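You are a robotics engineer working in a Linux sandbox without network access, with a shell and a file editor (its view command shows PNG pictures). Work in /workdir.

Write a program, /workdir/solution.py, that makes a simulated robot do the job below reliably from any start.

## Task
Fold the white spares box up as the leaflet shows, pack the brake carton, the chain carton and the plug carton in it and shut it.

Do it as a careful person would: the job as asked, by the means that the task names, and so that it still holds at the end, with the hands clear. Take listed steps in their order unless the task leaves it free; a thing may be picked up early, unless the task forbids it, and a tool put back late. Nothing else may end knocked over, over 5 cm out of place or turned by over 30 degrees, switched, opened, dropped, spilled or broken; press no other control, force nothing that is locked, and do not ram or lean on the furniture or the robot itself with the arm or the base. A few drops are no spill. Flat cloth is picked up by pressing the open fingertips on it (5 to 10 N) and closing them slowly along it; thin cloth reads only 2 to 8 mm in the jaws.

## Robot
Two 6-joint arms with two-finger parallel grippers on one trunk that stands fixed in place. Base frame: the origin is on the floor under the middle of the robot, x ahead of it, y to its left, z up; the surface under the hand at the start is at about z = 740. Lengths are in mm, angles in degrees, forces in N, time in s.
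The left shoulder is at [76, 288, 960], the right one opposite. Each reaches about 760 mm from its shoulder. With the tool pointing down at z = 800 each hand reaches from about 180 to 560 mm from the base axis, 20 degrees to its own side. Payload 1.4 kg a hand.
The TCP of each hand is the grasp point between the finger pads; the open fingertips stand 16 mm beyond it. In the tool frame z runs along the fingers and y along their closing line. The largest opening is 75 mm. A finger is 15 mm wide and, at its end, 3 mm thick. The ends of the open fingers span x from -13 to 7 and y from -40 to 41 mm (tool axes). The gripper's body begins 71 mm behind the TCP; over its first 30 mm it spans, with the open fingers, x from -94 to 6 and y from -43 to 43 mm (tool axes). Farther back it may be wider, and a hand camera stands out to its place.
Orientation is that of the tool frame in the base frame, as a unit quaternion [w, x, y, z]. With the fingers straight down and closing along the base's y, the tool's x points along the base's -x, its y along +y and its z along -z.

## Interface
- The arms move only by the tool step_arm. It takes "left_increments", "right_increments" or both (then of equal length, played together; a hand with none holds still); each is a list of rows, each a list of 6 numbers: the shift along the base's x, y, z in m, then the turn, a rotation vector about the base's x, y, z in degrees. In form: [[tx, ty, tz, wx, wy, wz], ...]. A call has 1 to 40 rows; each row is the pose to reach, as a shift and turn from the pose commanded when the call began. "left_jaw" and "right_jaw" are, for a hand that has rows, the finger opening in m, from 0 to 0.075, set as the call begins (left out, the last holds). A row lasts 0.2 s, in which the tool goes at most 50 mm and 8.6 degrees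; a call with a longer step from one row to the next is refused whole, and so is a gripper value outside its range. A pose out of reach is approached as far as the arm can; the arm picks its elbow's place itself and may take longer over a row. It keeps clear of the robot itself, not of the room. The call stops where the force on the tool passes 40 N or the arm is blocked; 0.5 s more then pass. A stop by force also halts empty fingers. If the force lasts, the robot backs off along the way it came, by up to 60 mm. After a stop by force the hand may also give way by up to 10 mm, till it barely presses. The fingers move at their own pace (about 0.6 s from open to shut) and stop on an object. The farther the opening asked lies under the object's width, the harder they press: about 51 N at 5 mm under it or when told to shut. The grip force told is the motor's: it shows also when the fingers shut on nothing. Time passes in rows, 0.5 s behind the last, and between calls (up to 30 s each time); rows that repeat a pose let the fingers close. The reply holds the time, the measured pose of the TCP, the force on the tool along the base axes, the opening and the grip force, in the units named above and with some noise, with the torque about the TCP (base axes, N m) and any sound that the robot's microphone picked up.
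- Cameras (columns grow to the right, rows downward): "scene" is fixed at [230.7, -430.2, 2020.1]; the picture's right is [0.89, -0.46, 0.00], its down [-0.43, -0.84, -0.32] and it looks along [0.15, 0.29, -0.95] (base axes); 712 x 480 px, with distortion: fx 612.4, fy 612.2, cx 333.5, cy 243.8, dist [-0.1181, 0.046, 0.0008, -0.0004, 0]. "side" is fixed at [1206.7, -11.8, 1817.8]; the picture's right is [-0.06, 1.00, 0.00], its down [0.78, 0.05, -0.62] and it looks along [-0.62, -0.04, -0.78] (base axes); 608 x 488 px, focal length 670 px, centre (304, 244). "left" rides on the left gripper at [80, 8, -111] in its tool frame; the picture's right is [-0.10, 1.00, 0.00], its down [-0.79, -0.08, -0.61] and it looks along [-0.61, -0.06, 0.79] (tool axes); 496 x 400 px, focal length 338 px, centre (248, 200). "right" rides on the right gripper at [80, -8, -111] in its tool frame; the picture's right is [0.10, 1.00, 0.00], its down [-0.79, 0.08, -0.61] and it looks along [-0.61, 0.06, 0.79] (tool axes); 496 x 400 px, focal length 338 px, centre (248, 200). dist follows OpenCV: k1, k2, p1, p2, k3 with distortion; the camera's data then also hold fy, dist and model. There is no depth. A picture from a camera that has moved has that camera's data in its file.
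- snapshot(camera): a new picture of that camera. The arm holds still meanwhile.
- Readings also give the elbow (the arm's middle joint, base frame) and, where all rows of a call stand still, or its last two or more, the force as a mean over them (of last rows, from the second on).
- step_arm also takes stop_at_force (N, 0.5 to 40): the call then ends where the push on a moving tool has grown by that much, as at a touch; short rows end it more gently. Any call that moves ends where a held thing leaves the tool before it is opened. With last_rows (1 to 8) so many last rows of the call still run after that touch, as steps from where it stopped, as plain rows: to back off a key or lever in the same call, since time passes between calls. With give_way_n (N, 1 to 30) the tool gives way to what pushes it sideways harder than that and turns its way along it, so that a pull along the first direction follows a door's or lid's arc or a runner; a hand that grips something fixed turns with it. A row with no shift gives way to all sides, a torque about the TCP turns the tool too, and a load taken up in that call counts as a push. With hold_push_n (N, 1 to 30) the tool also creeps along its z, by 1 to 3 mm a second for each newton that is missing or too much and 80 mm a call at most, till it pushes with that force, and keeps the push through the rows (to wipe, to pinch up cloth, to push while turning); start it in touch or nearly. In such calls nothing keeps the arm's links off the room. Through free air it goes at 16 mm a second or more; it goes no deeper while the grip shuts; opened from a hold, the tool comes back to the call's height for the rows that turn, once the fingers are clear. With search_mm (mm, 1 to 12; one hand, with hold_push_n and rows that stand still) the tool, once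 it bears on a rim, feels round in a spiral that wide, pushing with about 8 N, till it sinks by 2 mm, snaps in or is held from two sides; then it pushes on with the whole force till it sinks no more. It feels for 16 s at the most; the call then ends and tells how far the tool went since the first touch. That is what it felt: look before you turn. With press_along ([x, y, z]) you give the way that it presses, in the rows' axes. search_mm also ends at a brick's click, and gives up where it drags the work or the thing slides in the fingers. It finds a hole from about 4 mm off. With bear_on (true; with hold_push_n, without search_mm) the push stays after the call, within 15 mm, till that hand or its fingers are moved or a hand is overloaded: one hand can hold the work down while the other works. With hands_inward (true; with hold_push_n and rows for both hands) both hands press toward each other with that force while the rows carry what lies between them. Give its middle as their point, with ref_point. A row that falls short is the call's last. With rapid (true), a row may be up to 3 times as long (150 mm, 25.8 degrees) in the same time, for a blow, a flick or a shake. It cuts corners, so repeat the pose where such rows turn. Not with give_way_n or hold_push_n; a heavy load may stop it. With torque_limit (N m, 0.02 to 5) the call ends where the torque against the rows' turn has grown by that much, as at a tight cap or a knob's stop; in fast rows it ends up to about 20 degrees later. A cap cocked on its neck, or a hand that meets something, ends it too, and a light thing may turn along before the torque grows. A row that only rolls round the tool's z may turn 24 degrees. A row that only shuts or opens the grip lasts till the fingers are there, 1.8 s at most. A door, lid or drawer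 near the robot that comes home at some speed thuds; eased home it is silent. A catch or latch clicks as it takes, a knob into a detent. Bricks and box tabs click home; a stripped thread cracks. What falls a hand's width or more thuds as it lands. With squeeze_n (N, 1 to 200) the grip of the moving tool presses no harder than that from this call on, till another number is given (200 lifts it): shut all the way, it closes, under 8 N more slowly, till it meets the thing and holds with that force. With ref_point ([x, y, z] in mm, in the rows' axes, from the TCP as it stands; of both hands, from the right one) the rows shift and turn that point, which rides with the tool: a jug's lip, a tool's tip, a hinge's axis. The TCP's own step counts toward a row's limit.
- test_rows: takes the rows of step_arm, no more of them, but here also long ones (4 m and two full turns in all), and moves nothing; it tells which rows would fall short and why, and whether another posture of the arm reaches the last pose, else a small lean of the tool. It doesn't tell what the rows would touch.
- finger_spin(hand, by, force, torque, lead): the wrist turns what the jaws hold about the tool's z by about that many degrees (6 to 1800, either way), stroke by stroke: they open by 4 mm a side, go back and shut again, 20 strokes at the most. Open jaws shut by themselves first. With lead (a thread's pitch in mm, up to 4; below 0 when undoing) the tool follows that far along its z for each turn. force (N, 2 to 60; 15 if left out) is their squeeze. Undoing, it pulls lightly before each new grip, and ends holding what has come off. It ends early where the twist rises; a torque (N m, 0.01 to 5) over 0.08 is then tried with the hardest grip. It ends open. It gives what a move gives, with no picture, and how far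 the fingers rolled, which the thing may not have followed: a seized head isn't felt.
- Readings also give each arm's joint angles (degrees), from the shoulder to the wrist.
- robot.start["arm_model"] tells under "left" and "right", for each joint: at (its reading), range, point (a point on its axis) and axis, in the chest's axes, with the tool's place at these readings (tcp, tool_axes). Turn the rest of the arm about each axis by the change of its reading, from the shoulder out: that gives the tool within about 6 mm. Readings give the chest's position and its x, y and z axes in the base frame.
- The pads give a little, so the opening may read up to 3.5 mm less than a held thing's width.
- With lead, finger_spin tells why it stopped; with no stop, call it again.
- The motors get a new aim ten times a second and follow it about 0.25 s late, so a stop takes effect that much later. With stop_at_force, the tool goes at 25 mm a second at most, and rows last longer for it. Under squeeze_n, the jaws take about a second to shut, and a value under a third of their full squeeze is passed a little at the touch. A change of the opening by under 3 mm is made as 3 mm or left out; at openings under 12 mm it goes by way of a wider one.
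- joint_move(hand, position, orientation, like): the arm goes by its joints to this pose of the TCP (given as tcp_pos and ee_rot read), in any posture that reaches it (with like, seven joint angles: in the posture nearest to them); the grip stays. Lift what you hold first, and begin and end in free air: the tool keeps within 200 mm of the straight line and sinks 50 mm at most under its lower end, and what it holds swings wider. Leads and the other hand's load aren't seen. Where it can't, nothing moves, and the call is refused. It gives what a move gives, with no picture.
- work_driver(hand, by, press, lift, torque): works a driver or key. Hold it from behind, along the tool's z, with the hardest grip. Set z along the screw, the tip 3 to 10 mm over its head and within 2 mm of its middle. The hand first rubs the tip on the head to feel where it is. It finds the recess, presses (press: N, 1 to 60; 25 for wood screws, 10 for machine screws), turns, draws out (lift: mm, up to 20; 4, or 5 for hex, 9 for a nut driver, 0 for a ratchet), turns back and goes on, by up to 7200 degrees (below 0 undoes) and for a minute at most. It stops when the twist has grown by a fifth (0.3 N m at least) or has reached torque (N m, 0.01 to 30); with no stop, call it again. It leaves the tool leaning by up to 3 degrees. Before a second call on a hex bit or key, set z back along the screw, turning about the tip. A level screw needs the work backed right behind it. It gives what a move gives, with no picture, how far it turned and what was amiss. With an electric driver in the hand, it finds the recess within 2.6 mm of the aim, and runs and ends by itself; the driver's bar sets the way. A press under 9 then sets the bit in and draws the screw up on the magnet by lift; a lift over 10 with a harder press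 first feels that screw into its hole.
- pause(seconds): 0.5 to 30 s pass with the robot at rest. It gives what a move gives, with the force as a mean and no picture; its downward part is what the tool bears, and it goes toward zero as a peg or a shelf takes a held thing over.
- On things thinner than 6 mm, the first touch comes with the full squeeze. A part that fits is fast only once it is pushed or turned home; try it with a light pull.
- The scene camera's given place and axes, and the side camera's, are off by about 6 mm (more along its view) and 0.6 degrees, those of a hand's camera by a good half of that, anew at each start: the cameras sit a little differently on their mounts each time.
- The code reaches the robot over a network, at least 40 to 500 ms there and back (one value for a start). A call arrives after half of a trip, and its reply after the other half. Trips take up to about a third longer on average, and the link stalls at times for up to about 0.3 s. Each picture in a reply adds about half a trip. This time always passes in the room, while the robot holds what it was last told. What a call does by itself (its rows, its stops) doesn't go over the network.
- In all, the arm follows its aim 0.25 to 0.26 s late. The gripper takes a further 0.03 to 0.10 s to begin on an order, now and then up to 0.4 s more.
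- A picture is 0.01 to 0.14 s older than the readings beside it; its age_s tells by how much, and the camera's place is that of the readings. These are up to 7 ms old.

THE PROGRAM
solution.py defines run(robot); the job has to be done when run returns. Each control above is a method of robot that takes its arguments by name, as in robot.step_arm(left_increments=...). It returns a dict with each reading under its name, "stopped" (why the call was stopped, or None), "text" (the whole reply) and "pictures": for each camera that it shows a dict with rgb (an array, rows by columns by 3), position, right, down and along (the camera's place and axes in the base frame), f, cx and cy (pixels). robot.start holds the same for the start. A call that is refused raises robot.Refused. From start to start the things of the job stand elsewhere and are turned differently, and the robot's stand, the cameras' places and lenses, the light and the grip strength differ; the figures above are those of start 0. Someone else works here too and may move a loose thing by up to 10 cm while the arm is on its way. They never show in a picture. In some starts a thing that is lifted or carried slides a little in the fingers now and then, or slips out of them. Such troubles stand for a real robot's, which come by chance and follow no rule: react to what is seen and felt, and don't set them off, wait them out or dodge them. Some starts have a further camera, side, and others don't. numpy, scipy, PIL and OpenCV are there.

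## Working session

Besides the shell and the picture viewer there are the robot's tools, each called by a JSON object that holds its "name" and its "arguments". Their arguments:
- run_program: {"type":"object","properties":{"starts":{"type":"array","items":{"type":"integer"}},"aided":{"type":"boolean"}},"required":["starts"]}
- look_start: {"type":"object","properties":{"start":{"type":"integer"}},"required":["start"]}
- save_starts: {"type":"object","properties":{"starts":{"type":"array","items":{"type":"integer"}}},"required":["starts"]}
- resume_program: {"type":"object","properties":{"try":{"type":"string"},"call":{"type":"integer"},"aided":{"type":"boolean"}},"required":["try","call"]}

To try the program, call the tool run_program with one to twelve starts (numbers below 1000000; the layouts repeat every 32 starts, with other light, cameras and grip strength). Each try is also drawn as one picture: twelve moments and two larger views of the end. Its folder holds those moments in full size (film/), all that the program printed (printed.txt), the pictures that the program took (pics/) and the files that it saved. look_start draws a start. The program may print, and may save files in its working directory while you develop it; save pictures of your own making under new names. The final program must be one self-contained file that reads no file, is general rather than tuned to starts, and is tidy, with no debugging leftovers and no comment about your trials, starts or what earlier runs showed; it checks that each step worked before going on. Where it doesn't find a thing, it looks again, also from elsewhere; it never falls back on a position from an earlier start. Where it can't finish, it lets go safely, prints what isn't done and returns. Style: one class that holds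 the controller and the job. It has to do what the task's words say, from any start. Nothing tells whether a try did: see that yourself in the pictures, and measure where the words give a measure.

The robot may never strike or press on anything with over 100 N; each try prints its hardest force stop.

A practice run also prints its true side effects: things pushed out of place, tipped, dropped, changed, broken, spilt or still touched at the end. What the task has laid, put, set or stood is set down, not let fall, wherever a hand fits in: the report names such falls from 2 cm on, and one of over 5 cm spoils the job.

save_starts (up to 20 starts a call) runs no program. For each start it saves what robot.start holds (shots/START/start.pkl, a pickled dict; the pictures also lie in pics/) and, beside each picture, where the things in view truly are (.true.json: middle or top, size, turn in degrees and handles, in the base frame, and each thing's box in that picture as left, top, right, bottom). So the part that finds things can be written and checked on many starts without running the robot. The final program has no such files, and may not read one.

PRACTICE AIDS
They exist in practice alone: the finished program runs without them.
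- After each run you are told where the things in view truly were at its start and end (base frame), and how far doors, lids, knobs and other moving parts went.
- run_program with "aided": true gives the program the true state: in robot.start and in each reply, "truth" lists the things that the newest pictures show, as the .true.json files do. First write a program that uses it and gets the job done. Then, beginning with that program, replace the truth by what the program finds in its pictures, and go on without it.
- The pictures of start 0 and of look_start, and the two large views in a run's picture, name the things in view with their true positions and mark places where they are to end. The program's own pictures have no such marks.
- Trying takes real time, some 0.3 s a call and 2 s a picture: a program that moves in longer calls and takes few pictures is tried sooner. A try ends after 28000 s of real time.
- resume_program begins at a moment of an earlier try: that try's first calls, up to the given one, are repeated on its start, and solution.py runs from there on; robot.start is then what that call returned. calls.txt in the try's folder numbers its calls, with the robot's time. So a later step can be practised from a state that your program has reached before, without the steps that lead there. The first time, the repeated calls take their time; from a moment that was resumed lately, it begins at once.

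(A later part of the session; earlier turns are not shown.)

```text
truly, at the start (base frame, mm): white spares box middle [472.0, 82.0, 741.0], turned -25.0 degrees; brake carton middle [324.0, -234.0, 762.0], turned -161.0 degrees; white spares box inside top [473.0, 83.0, 743.0], turned -25.0 degrees; chain carton middle [346.0, -316.0, 761.0], turned -171.0 degrees; plug carton middle [368.0, -398.0, 763.0], turned -162.0 degrees; white spares box left front ear middle [320.0, 40.0, 741.0], turned to -0.0 degrees (shut 90.0, open 0.0); white spares box inner wall middle [407.0, -59.0, 741.0], turned to -0.0 degrees (shut 90.0, open 0.0); white spares box wall top middle [418.0, -34.0, 741.0], turned to -0.0 degrees (shut 90.0, open 0.0); white spares box front wall middle [430.0, -9.0, 741.0], turned to -0.0 degrees (shut 90.0, open 0.0); spares board middle [345.0, -311.0, 746.0], turned -165.0 degrees; white spares box left side middle [363.0, 133.0, 741.0], turned to 0.0 degrees (shut 90.0, open 0.0); white spares box right front ear middle [538.0, -62.0, 741.0], turned to -0.0 degrees (shut 90.0, open 0.0); white spares box left back ear middle [406.0, 224.0, 741.0], turned to 0.0 degrees (shut 90.0, open 0.0); white spares box back wall middle [515.0, 173.0, 741.0], turned to -0.0 degrees (shut 90.0, open 0.0); white spares box right side middle [582.0, 31.0, 741.0], turned to 0.0 degrees (shut 90.0, open 0.0); white spares box left lid wing middle [457.0, 309.0, 741.0], turned to 0.0 degrees (shut 90.0, open 0.0)
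truly, at the end (base frame, mm): white spares box middle [406.0, 163.0, 741.0], turned 8.0 degrees; brake carton middle [356.0, 161.0, 753.0], turned -83.0 degrees; white spares box inside top [406.0, 164.0, 743.0], turned 8.0 degrees; chain carton middle [415.0, 171.0, 752.0], turned -82.0 degrees; plug carton middle [462.0, 182.0, 754.0], turned -83.0 degrees; spares board middle [345.0, -311.0, 746.0], turned -165.0 degrees; white spares box left back ear middle [327.0, 226.0, 765.0], turned to 89.5 degrees (shut 90.0, open 0.0); white spares box back wall middle [395.0, 239.0, 766.0], turned to 87.6 degrees (shut 90.0, open 0.0); white spares box right back ear middle [465.0, 245.0, 766.0], turned to 89.4 degrees (shut 90.0, open 0.0); white spares box lid middle [405.0, 169.0, 791.0], turned to 91.3 degrees (shut 90.0, open 0.0); white spares box left lid wing middle [315.0, 153.0, 773.0], turned to 92.9 degrees (shut 90.0, open 0.0); white spares box left side middle [311.0, 149.0, 766.0], turned to 91.5 degrees (shut 90.0, open 0.0); white spares box right lid wing middle [496.0, 179.0, 773.0], turned to 92.6 degrees (shut 90.0, open 0.0); orange t-shirt middle [653.0, -452.0, 775.0], its own corners (two of the hem, then the upper outer ends) [[648.0, -533.0, 742.0], [630.0, -457.0, 741.0], [751.0, -436.0, 741.0], [580.0, -513.0, 743.0]], the middle of its top edge [706.0, -361.0, 742.0], 17% lying open; white spares box right side middle [502.0, 176.0, 766.0], turned to 89.1 degrees (shut 90.0, open 0.0)
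truly, parts that move: white spares box left front ear turns from 90 (shut) to 0 (open) degrees: -0 at the start, -42.7 to 142.9 on the way, 89.6 at the end; white spares box inner wall turns from 90 (shut) to 0 (open) degrees: -0 at the start, -0 to 110.8 on the way, 97.5 at the end; white spares box wall top turns from 90 (shut) to 0 (open) degrees: -0 at the start, -0 to 98.4 on the way, 81.6 at the end; white spares box front wall turns from 90 (shut) to 0 (open) degrees: -0 at the start, -0.1 to 90.6 on the way, 89.5 at the end; white spares box left side turns from 90 (shut) to 0 (open) degrees: 0 at the start, 0 to 151.8 on the way, 91.5 at the end; white spares box right front ear turns from 90 (shut) to 0 (open) degrees: -0 at the start, -44.2 to 150.4 on the way, 89.6 at the end; white spares box left back ear turns from 90 (shut) to 0 (open) degrees: 0 at the start, -43.2 to 139.6 on the way, 89.5 at the end; white spares box back wall turns from 90 (shut) to 0 (open) degrees: -0 at the start, -1.6 to 90.5 on the way, 87.6 at the end
The box is folded, packed and shut.

start 10669: the program ran to its end; ended at 1232 s after 771 calls; force stops 0; side effects: none; picture: runs/093_start10669/film.png
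truly, at the start (base frame, mm): white spares box middle [397.0, 111.0, 741.0], turned -88.0 degrees; brake carton middle [489.0, -150.0, 762.0], turned 101.0 degrees; white spares box inside top [399.0, 111.0, 743.0], turned -88.0 degrees; chain carton middle [405.0, -161.0, 761.0], turned 91.0 degrees; plug carton middle [321.0, -171.0, 763.0], turned 100.0 degrees; white spares box left side middle [392.0, 231.0, 741.0], turned to 0.0 degrees (shut 90.0, open 0.0); white spares box front wall middle [296.0, 106.0, 741.0], turned to -0.0 degrees (shut 90.0, open 0.0); white spares box left front ear middle [289.0, 227.0, 741.0], turned to -0.0 degrees (shut 90.0, open 0.0); white spares box wall top middle [269.0, 105.0, 741.0], turned to -0.0 degrees (shut 90.0, open 0.0); white spares box inner wall middle [242.0, 104.0, 741.0], turned to -0.0 degrees (shut 90.0, open 0.0); white spares box back wall middle [498.0, 115.0, 741.0], turned to -0.0 degrees (shut 90.0, open 0.0); white spares box left back ear middle [492.0, 235.0, 741.0], turned to 0.0 degrees (shut 90.0, open 0.0); white spares box right side middle [402.0, -10.0, 741.0], turned to 0.0 degrees (shut 90.0, open 0.0); white spares box right front ear middle [300.0, -14.0, 741.0], turned to -0.0 degrees (shut 90.0, open 0.0); spares board middle [410.0, -160.0, 746.0], turned 97.0 degrees; white spares box right back ear middle [502.0, -5.0, 741.0], turned to 0.0 degrees (shut 90.0, open 0.0)
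truly, at the end (base frame, mm): white spares box middle [406.0, 160.0, 741.0], turned 8.0 degrees; brake carton middle [355.0, 161.0, 753.0], turned 98.0 degrees; white spares box inside top [406.0, 161.0, 743.0], turned 8.0 degrees; chain carton middle [415.0, 168.0, 752.0], turned 98.0 degrees; plug carton middle [462.0, 174.0, 754.0], turned 98.0 degrees; white spares box left back ear middle [327.0, 222.0, 765.0], turned to 89.5 degrees (shut 90.0, open 0.0); white spares box back wall middle [395.0, 237.0, 766.0], turned to 87.2 degrees (shut 90.0, open 0.0); white spares box right back ear middle [465.0, 242.0, 766.0], turned to 89.4 degrees (shut 90.0, open 0.0); white spares box lid middle [405.0, 167.0, 792.0], turned to 90.8 degrees (shut 90.0, open 0.0); white spares box left lid wing middle [315.0, 150.0, 774.0], turned to 93.7 degrees (shut 90.0, open 0.0); spares board middle [410.0, -160.0, 746.0], turned 97.0 degrees; white spares box left side middle [311.0, 146.0, 766.0], turned to 91.5 degrees (shut 90.0, open 0.0); white spares box right lid wing middle [495.0, 176.0, 774.0], turned to 93.2 degrees (shut 90.0, open 0.0); white spares box right side middle [502.0, 173.0, 766.0], turned to 89.0 degrees (shut 90.0, open 0.0)
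truly, parts that move: white spares box left side turns from 90 (shut) to 0 (open) degrees: 0 at the start, 0 to 151.2 on the way, 91.5 at the end; white spares box front wall turns from 90 (shut) to 0 (open) degrees: -0 at the start, -0 to 90.8 on the way, 89.5 at the end; white spares box left front ear turns from 90 (shut) to 0 (open) degrees: -0 at the start, -40.5 to 139 on the way, 89.6 at the end; white spares box wall top turns from 90 (shut) to 0 (open) degrees: -0 at the start, -0 to 97.3 on the way, 81.4 at the end; white spares box inner wall turns from 90 (shut) to 0 (open) degrees: -0 at the start, -0 to 110.1 on the way, 97.6 at the end; white spares box back wall turns from 90 (shut) to 0 (open) degrees: -0 at the start, -1.4 to 90.5 on the way, 87.2 at the end; white spares box left back ear turns from 90 (shut) to 0 (open) degrees: 0 at the start, -41 to 142.5 on the way, 89.5 at the end; white spares box right side turns from 90 (shut) to 0 (open) degrees: 0 at the start, 0 to 150.9 on the way, 89 at the end
The box is folded, packed and shut.

start 11536: the program ran to its end; ended at 1152 s after 744 calls; force stops 0; side effects: none; picture: runs/093_start11536/film.png
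truly, at the start (base frame, mm): white spares box middle [354.0, 87.0, 741.0], turned -120.0 degrees; brake carton middle [367.0, -193.0, 762.0], turned -145.0 degrees; white spares box inside top [355.0, 86.0, 743.0], turned -120.0 degrees; chain carton middle [410.0, -266.0, 761.0], turned -155.0 degrees; plug carton middle [454.0, -339.0, 763.0], turned -146.0 degrees; white spares box right side middle [293.0, -17.0, 741.0], turned to 0.0 degrees (shut 90.0, open 0.0); white spares box right front ear middle [205.0, 34.0, 741.0], turned to -0.0 degrees (shut 90.0, open 0.0); white spares box front wall middle [266.0, 137.0, 741.0], turned to -0.0 degrees (shut 90.0, open 0.0); white spares box wall top middle [243.0, 151.0, 741.0], turned to -0.0 degrees (shut 90.0, open 0.0); white spares box inner wall middle [220.0, 165.0, 741.0], turned to 0.0 degrees (shut 90.0, open 0.0); white spares box right back ear middle [380.0, -68.0, 741.0], turned to 0.0 degrees (shut 90.0, open 0.0); white spares box back wall middle [441.0, 36.0, 741.0], turned to -0.0 degrees (shut 90.0, open 0.0); spares board middle [408.0, -262.0, 746.0], turned -149.0 degrees; white spares box left side middle [414.0, 191.0, 741.0], turned to 0.0 degrees (shut 90.0, open 0.0); white spares box left front ear middle [326.0, 243.0, 741.0], turned to -0.0 degrees (shut 90.0, open 0.0); white spares box right lid wing middle [471.0, -108.0, 741.0], turned to 0.0 degrees (shut 90.0, open 0.0)
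truly, at the end (base frame, mm): white spares box middle [401.0, 157.0, 741.0], turned 9.0 degrees; brake carton middle [354.0, 156.0, 753.0], turned -82.0 degrees; white spares box inside top [401.0, 159.0, 743.0], turned 9.0 degrees; chain carton middle [412.0, 166.0, 752.0], turned -81.0 degrees; plug carton middle [458.0, 175.0, 754.0], turned -82.0 degrees; spares board middle [408.0, -262.0, 746.0], turned -149.0 degrees; white spares box left back ear middle [322.0, 219.0, 765.0], turned to 89.5 degrees (shut 90.0, open 0.0); white spares box back wall middle [390.0, 234.0, 766.0], turned to 87.7 degrees (shut 90.0, open 0.0); white spares box right back ear middle [459.0, 240.0, 766.0], turned to 89.4 degrees (shut 90.0, open 0.0); white spares box lid middle [400.0, 164.0, 789.0], turned to 92.5 degrees (shut 90.0, open 0.0); white spares box left lid wing middle [311.0, 147.0, 771.0], turned to 93.5 degrees (shut 90.0, open 0.0); white spares box left side middle [307.0, 143.0, 766.0], turned to 91.5 degrees (shut 90.0, open 0.0); white spares box right lid wing middle [491.0, 175.0, 771.0], turned to 93.6 degrees (shut 90.0, open 0.0); orange t-shirt middle [653.0, -402.0, 775.0], its own corners (two of the hem, then the upper outer ends) [[648.0, -483.0, 742.0], [630.0, -407.0, 741.0], [751.0, -386.0, 741.0], [580.0, -463.0, 743.0]], the middle of its top edge [706.0, -311.0, 742.0], 17% lying open; white spares box right side middle [497.0, 172.0, 766.0], turned to 89.2 degrees (shut 90.0, open 0.0)
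truly, parts that move: white spares box right side turns from 90 (shut) to 0 (open) degrees: 0 at the start, 0 to 152.1 on the way, 89.2 at the end; white spares box right front ear turns from 90 (shut) to 0 (open) degrees: -0 at the start, -43.9 to 144 on the way, 89.6 at the end; white spares box front wall turns from 90 (shut) to 0 (open) degrees: -0 at the start, -0 to 90.6 on the way, 89.5 at the end; white spares box wall top turns from 90 (shut) to 0 (open) degrees: -0 at the start, -0 to 98 on the way, 81.1 at the end; white spares box inner wall turns from 90 (shut) to 0 (open) degrees: 0 at the start, 0 to 110.5 on the way, 97.9 at the end; white spares box right back ear turns from 90 (shut) to 0 (open) degrees: 0 at the start, -44.4 to 138.6 on the way, 89.4 at the end; white spares box back wall turns from 90 (shut) to 0 (open) degrees: -0 at the start, -1.3 to 90.5 on the way, 87.7 at the end; white spares box left side turns from 90 (shut) to 0 (open) degrees: 0 at the start, 0 to 152 on the way, 91.5 at the end
The box is folded, packed and shut.

start 12491: the program ran to its end; ended at 1069 s after 774 calls; force stops 2, the hardest at 46 N; side effects: none; picture: runs/093_start12491/film.png
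truly, at the start (base frame, mm): white spares box middle [428.0, 51.0, 741.0], turned -55.0 degrees; brake carton middle [548.0, -276.0, 762.0], turned 86.0 degrees; white spares box inside top [430.0, 51.0, 743.0], turned -55.0 degrees; chain carton middle [464.0, -264.0, 761.0], turned 76.0 degrees; plug carton middle [380.0, -251.0, 763.0], turned 85.0 degrees; white spares box left front ear middle [275.0, 90.0, 741.0], turned to -0.0 degrees (shut 90.0, open 0.0); white spares box left side middle [359.0, 149.0, 741.0], turned to 0.0 degrees (shut 90.0, open 0.0); white spares box front wall middle [346.0, -7.0, 741.0], turned to -0.0 degrees (shut 90.0, open 0.0); white spares box wall top middle [323.0, -23.0, 741.0], turned to -0.0 degrees (shut 90.0, open 0.0); white spares box inner wall middle [301.0, -38.0, 741.0], turned to -0.0 degrees (shut 90.0, open 0.0); white spares box left back ear middle [441.0, 207.0, 741.0], turned to 0.0 degrees (shut 90.0, open 0.0); white spares box back wall middle [511.0, 108.0, 741.0], turned to -0.0 degrees (shut 90.0, open 0.0); spares board middle [469.0, -264.0, 746.0], turned 82.0 degrees; white spares box right front ear middle [414.0, -107.0, 741.0], turned to -0.0 degrees (shut 90.0, open 0.0); white spares box right side middle [498.0, -48.0, 741.0], turned to 0.0 degrees (shut 90.0, open 0.0); white spares box left lid wing middle [528.0, 255.0, 741.0], turned to 0.0 degrees (shut 90.0, open 0.0)
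truly, at the end (base frame, mm): white spares box middle [408.0, 165.0, 741.0], turned 9.0 degrees; brake carton middle [358.0, 162.0, 753.0], turned 99.0 degrees; white spares box inside top [407.0, 166.0, 743.0], turned 9.0 degrees; chain carton middle [417.0, 174.0, 752.0], turned 100.0 degrees; plug carton middle [464.0, 180.0, 754.0], turned 99.0 degrees; white spares box left back ear middle [328.0, 227.0, 765.0], turned to 89.5 degrees (shut 90.0, open 0.0); white spares box back wall middle [395.0, 241.0, 766.0], turned to 87.4 degrees (shut 90.0, open 0.0); spares board middle [469.0, -264.0, 746.0], turned 82.0 degrees; white spares box right back ear middle [465.0, 248.0, 766.0], turned to 89.4 degrees (shut 90.0, open 0.0); white spares box lid middle [406.0, 172.0, 789.0], turned to 92.9 degrees (shut 90.0, open 0.0); white spares box left lid wing middle [317.0, 155.0, 771.0], turned to 93.5 degrees (shut 90.0, open 0.0); white spares box left side middle [313.0, 150.0, 766.0], turned to 91.5 degrees (shut 90.0, open 0.0); white spares box right lid wing middle [497.0, 183.0, 771.0], turned to 92.8 degrees (shut 90.0, open 0.0); white spares box right side middle [503.0, 180.0, 766.0], turned to 89.2 degrees (shut 90.0, open 0.0)
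truly, parts that move: white spares box left front ear turns from 90 (shut) to 0 (open) degrees: -0 at the start, -39.1 to 148.8 on the way, 89.6 at the end; white spares box left side turns from 90 (shut) to 0 (open) degrees: 0 at the start, 0 to 150.9 on the way, 91.5 at the end; white spares box front wall turns from 90 (shut) to 0 (open) degrees: -0 at the start, -0.5 to 90.7 on the way, 89.5 at the end; white spares box wall top turns from 90 (shut) to 0 (open) degrees: -0 at the start, -0.1 to 98.5 on the way, 79.8 at the end; white spares box inner wall turns from 90 (shut) to 0 (open) degrees: -0 at the start, -0 to 111.2 on the way, 99.2 at the end; white spares box left back ear turns from 90 (shut) to 0 (open) degrees: 0 at the start, -39.6 to 140.5 on the way, 89.5 at the end; white spares box back wall turns from 90 (shut) to 0 (open) degrees: -0 at the start, -1.2 to 90.6 on the way, 87.4 at the end; white spares box right front ear turns from 90 (shut) to 0 (open) degrees: -0 at the start, -42.9 to 140.4 on the way, 89.6 at the end
Setback (side walls up): the left arm met something
Setback (side walls up): the left arm met something
The box is folded, packed and shut.
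```

```bash
cd /workdir && cmp solution.py final_093.py && echo same && ls runs/093_start3967 runs/093_start3967/pics | tail -60 && ls runs/093_start7377/pics | tail -30 && cat runs/093_start3967/printed.txt runs/093_start7377/printed.txt runs/093_start2494/printed.txt
```

```text
same
592_left.json
592_left.png
603_left.json
603_left.png
605_left.json
605_left.png
619_left.json
619_left.png
621_left.json
621_left.png
633_left.json
633_left.png
647_left.json
647_left.png
660_left.json
660_left.png
663_right.json
663_right.png
670_left.json
670_left.png
683_left.json
683_left.png
691_left.json
691_left.png
694_scene.json
694_scene.png
696_right.json
696_right.png
699_right.json
699_right.png
708_right.json
708_right.png
715_right.json
715_right.png
717_scene.json
717_scene.png
719_right.json
719_right.png
722_right.json
722_right.png
729_right.json
729_right.png
736_right.json
736_right.png
738_scene.json
738_scene.png
740_right.json
740_right.png
743_right.json
743_right.png
752_right.json
752_right.png
759_right.json
759_right.png
763_right.json
763_right.png
771_left.json
771_left.png
820_left.json
820_left.png
657_right.json
657_right.png
664_right.json
664_right.png
666_scene.json
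666_scene.png
668_right.json
668_right.png
671_right.json
671_right.png
678_right.json
678_right.png
685_right.json
685_right.png
687_scene.json
687_scene.png
689_right.json
689_right.png
692_right.json
692_right.png
700_right.json
700_right.png
707_right.json
707_right.png
711_right.json
711_right.png
719_left.json
719_left.png
768_left.json
768_left.png
The box is folded, packed and shut.
The box is folded, packed and shut.
The box is folded, packed and shut.
```

View /workdir/runs/093_start3967/pics/763_right.png

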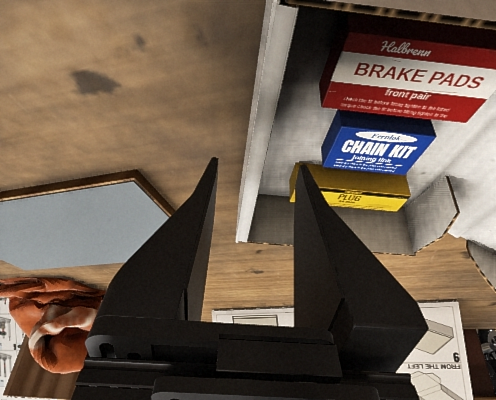

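View /workdir/runs/093_start7377/pics/711_right.png

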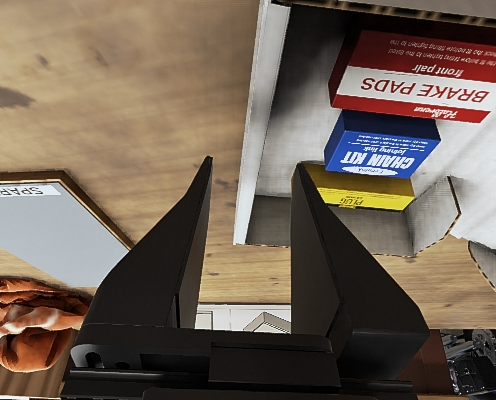

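View /workdir/runs/093_start3967/film.png

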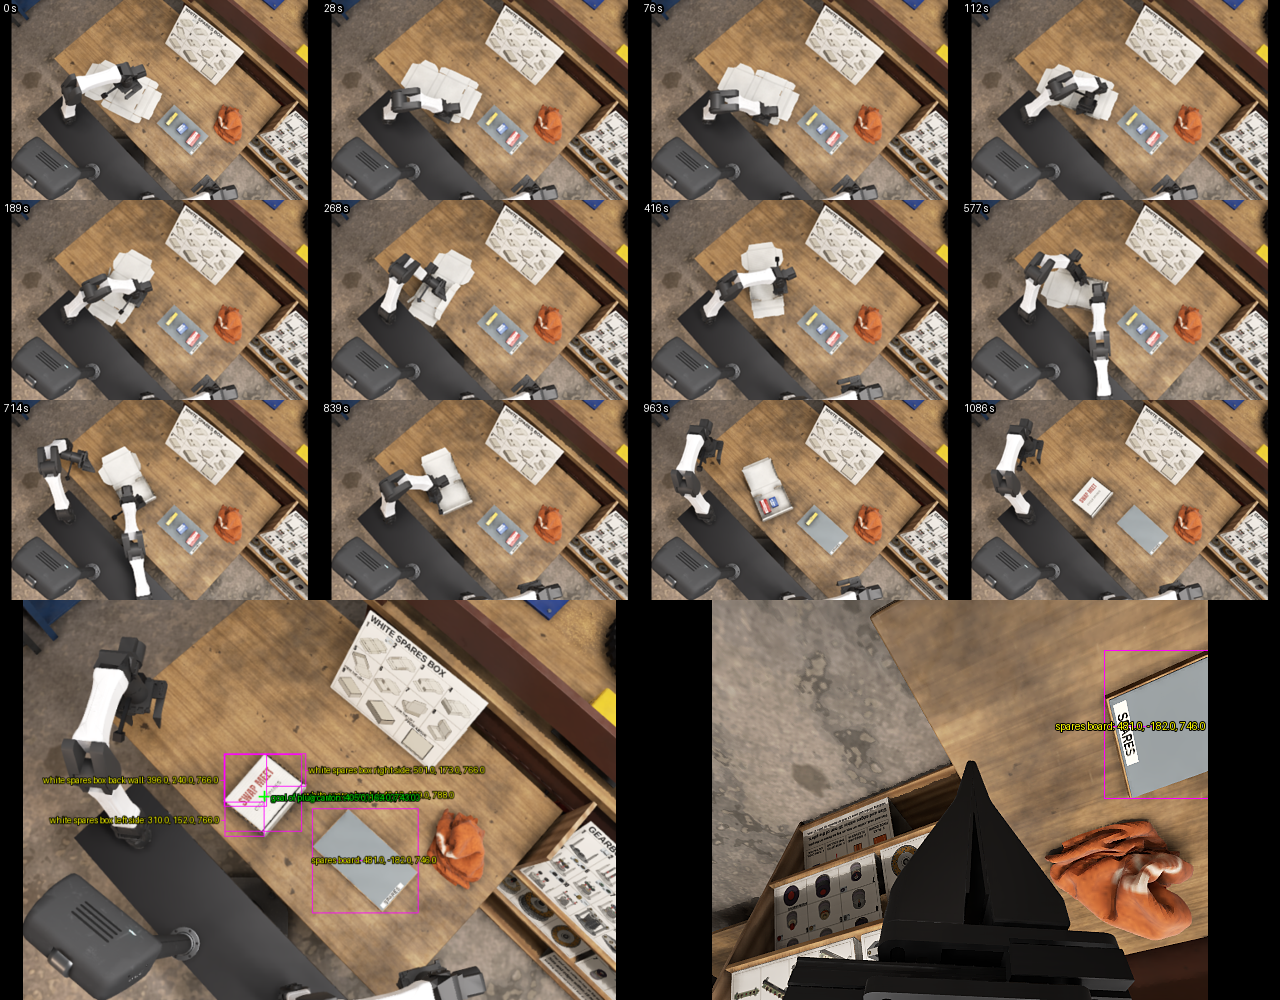

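View /workdir/runs/093_start7377/film.png

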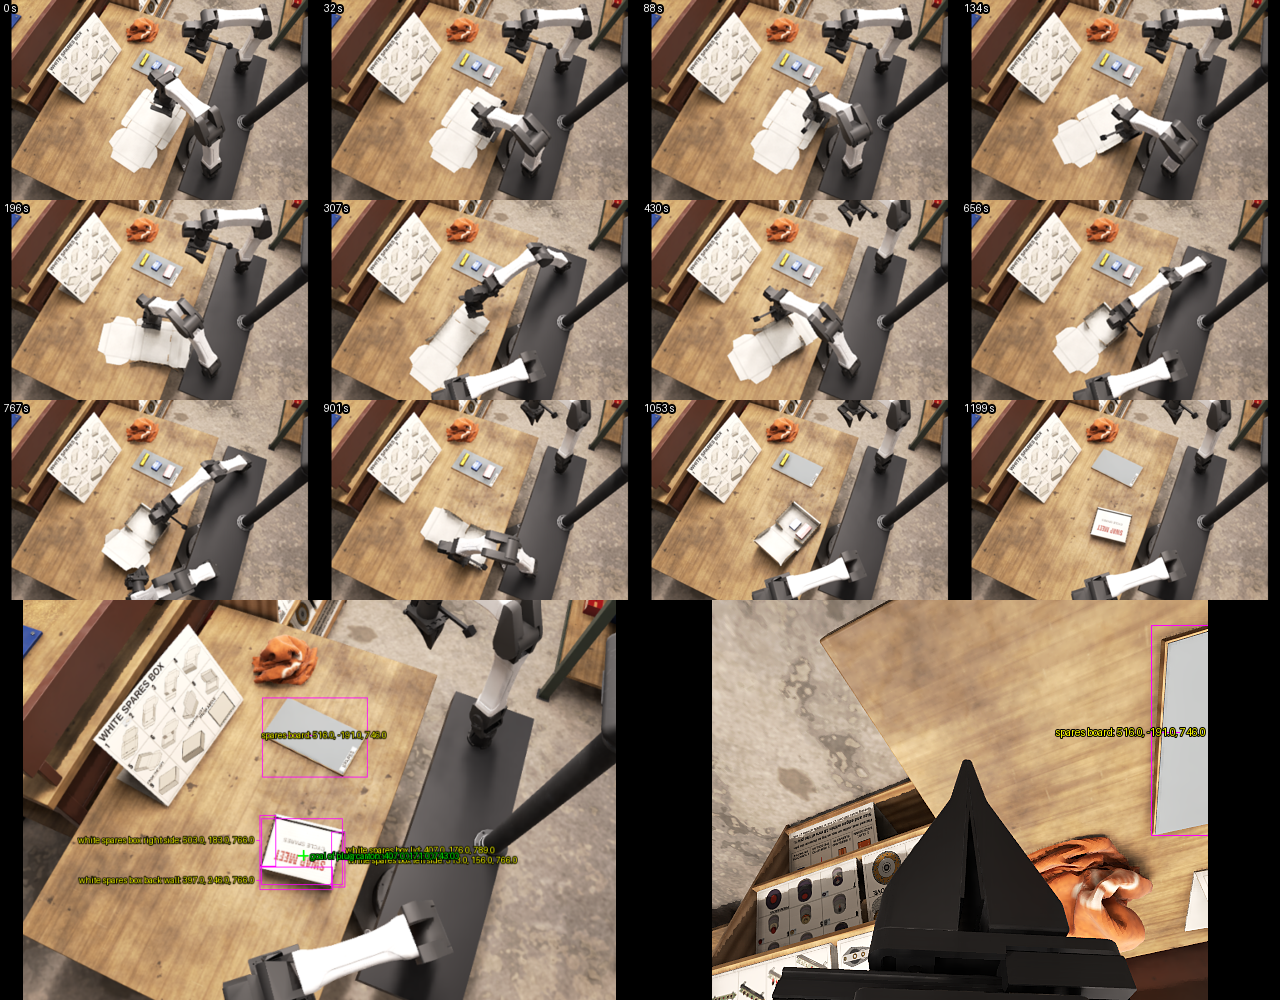

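```bash
cd /workdir && head -5 runs/093_start2494/calls.txt | cut -c1-260; grep -n -i -E "stop|force" runs/093_start2494/calls.txt | grep -v -i "stop_at_force" | cut -c1-260 | head -20; ls runs/093_start2494; cat runs/093_start1021/printed.txt runs/093_start12491/printed.txt
```

```text
1 0.2 s snapshot
2 2.2 s snapshot
3 5.8 s step_arm
4 6.1 s snapshot
5 8.6 s step_arm
calls.txt
film
film.png
pics
printed.txt
solution.py
Setback (side walls up): the left arm met something
The box is folded, packed and shut.
Setback (side walls up): the left arm met something
Setback (side walls up): the left arm met something
The box is folded, packed and shut.
```

View /workdir/runs/093_start2494/film.png

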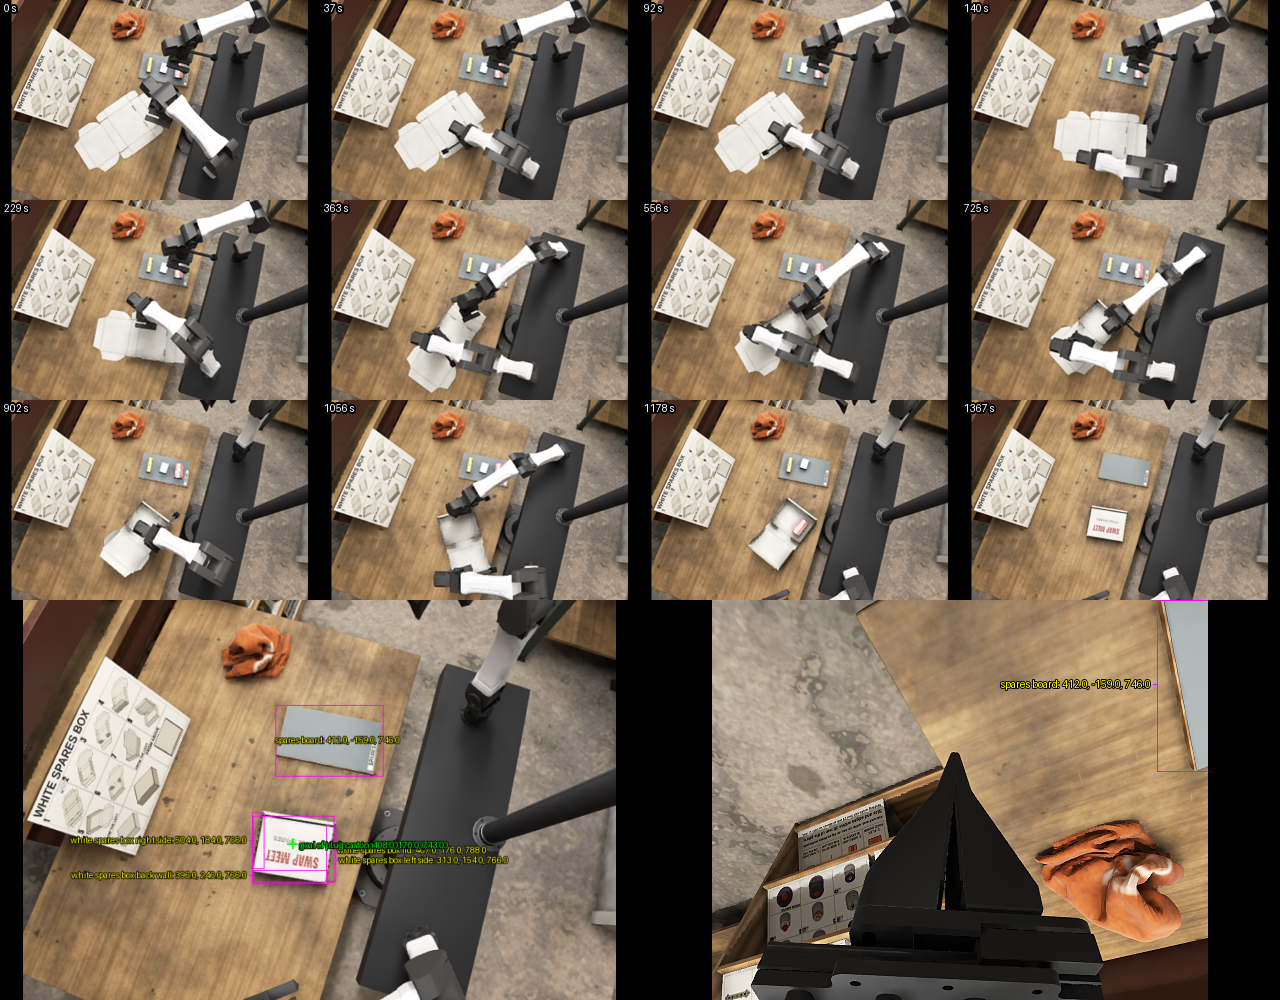

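```bash
cd /workdir && python3 - <<'E'
import glob,os
from PIL import Image, ImageDraw
S=[1021,2494,3967,4800,5540,6438,7377,8345,9308,10669,11536,12491]
W,H=372,300
im=Image.new('RGB',(W*4,H*3)); im2=Image.new('RGB',(W*4,H*3))
for i,s in enumerate(S):
    d=f'runs/093_start{s}/pics/'
    key=lambda p:int(os.path.basename(p).split('_')[0])
    r=sorted(glob.glob(d+'*_right.png'),key=key)[-1]
    l=sorted(glob.glob(d+'*_left.png'),key=key)[-1]
    for o,p in((im,r),(im2,l)):
        t=Image.open(p).convert('RGB').resize((W,H)); ImageDraw.Draw(t).text((4,4),f'{s} {os.path.basename(p)}',fill=(0,255,0))
        o.paste(t,((i%4)*W,(i//4)*H))
im.save('check_packed_093.png'); im2.save('check_shut_093.png')
E
grep -n -E "open\(|imread|np\.load|pickle|truth|imwrite|\.save\(" solution.py; grep -n -E "^(class|def|import|from) " solution.py; cmp solution.py runs/093_start2494/solution.py && echo "same as tried"
```

```text
3:import heapq
4:from contextlib import suppress
5:from functools import cache
6:from itertools import product
7:from types import SimpleNamespace
9:import cv2
10:import numpy as np
11:from scipy import ndimage
12:from scipy.optimize import least_squares
13:from scipy.spatial import cKDTree
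14:from scipy.spatial.transform import Rotation
23:def vec(*values):
27:def unit(v):
31:def turn(axis, degrees):
37:def rotvec(matrix):
41:def matrix(degrees):
45:def from_quaternion(q):
49:def polar(degrees):
53:def bearing(v):
57:def wrap(degrees):
61:def tool(heading=0.0, pitch=0.0, roll=0.0):
69:def mirrored(points):
73:def symmetric(points):
77:def blank_panels():
106:def anticlockwise(points):
114:def within(outline, xy, margin=0.0):
121:def rim_samples(step=5.0):
147:def panel_frames(angles):
160:def card_points(angles):
167:def card_depth(frames, eye, rays):
181:def view_of(picture):
190:def project(view, points):
201:def sees(view, pixels, border=4):
208:def hide(view, points, margin):
215:def balanced(view):
222:def sample(image, pixels):
226:def card_edges(view):
245:def rims(blank, chosen, face):
253:def blank_pixels(view, blank, points):
257:def visible_rims(view, blank):
280:def fit_blank(view, blank, pivot, spread, loose, guesses=({},)):
329:def finger_body(width, sign):
342:def fingertip_pixel(view, expected):
359:def mount_offset(view, position, rot, width):
385:def on_level(view, pixel, z):
392:def plan_of(view, z):
400:def best_places(inside, around, shapes, yaws, count, region):
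419:def find_box(view, angles, loose, near=None):
438:def find_board(view):
450:def carton_blobs(view, name):
467:def find_carton(view, name, ground, slack=0.0):
494:def carton_top(views, name, near):
522:def arm_of(start, hand):
534:def forward(arm, joints):
545:def inverse(arm, pose):
563:def give(arm, joints, force):
570:def hand_error(arm, joints, errors):
615:class Setback(Exception):
619:class BoxFolder:
1900:def run(robot):
same as tried
```

View /workdir/check_packed_093.png

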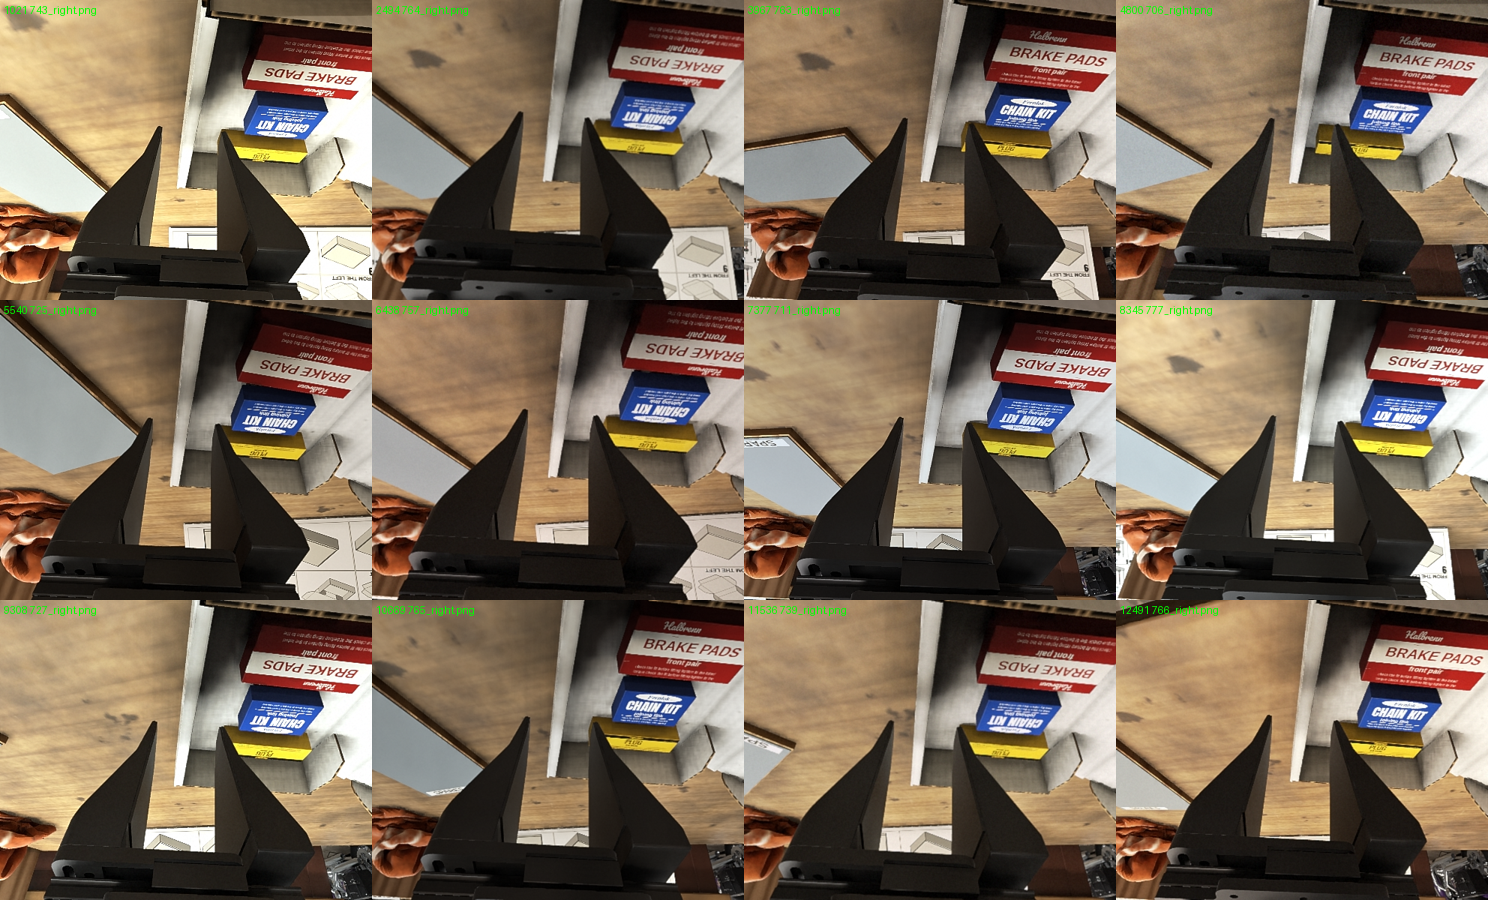

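View /workdir/check_shut_093.png

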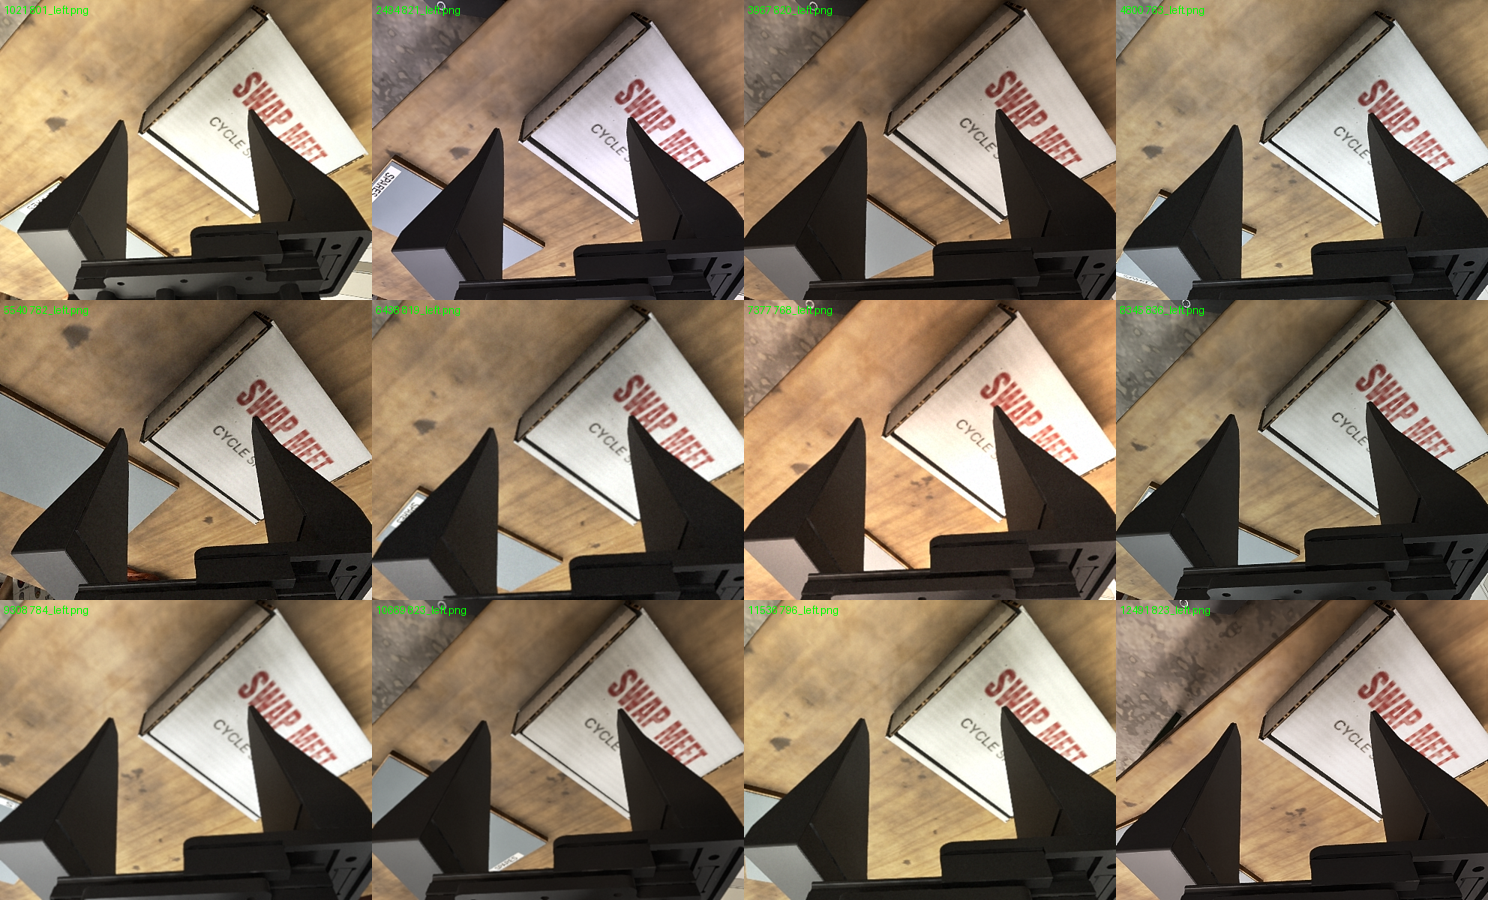

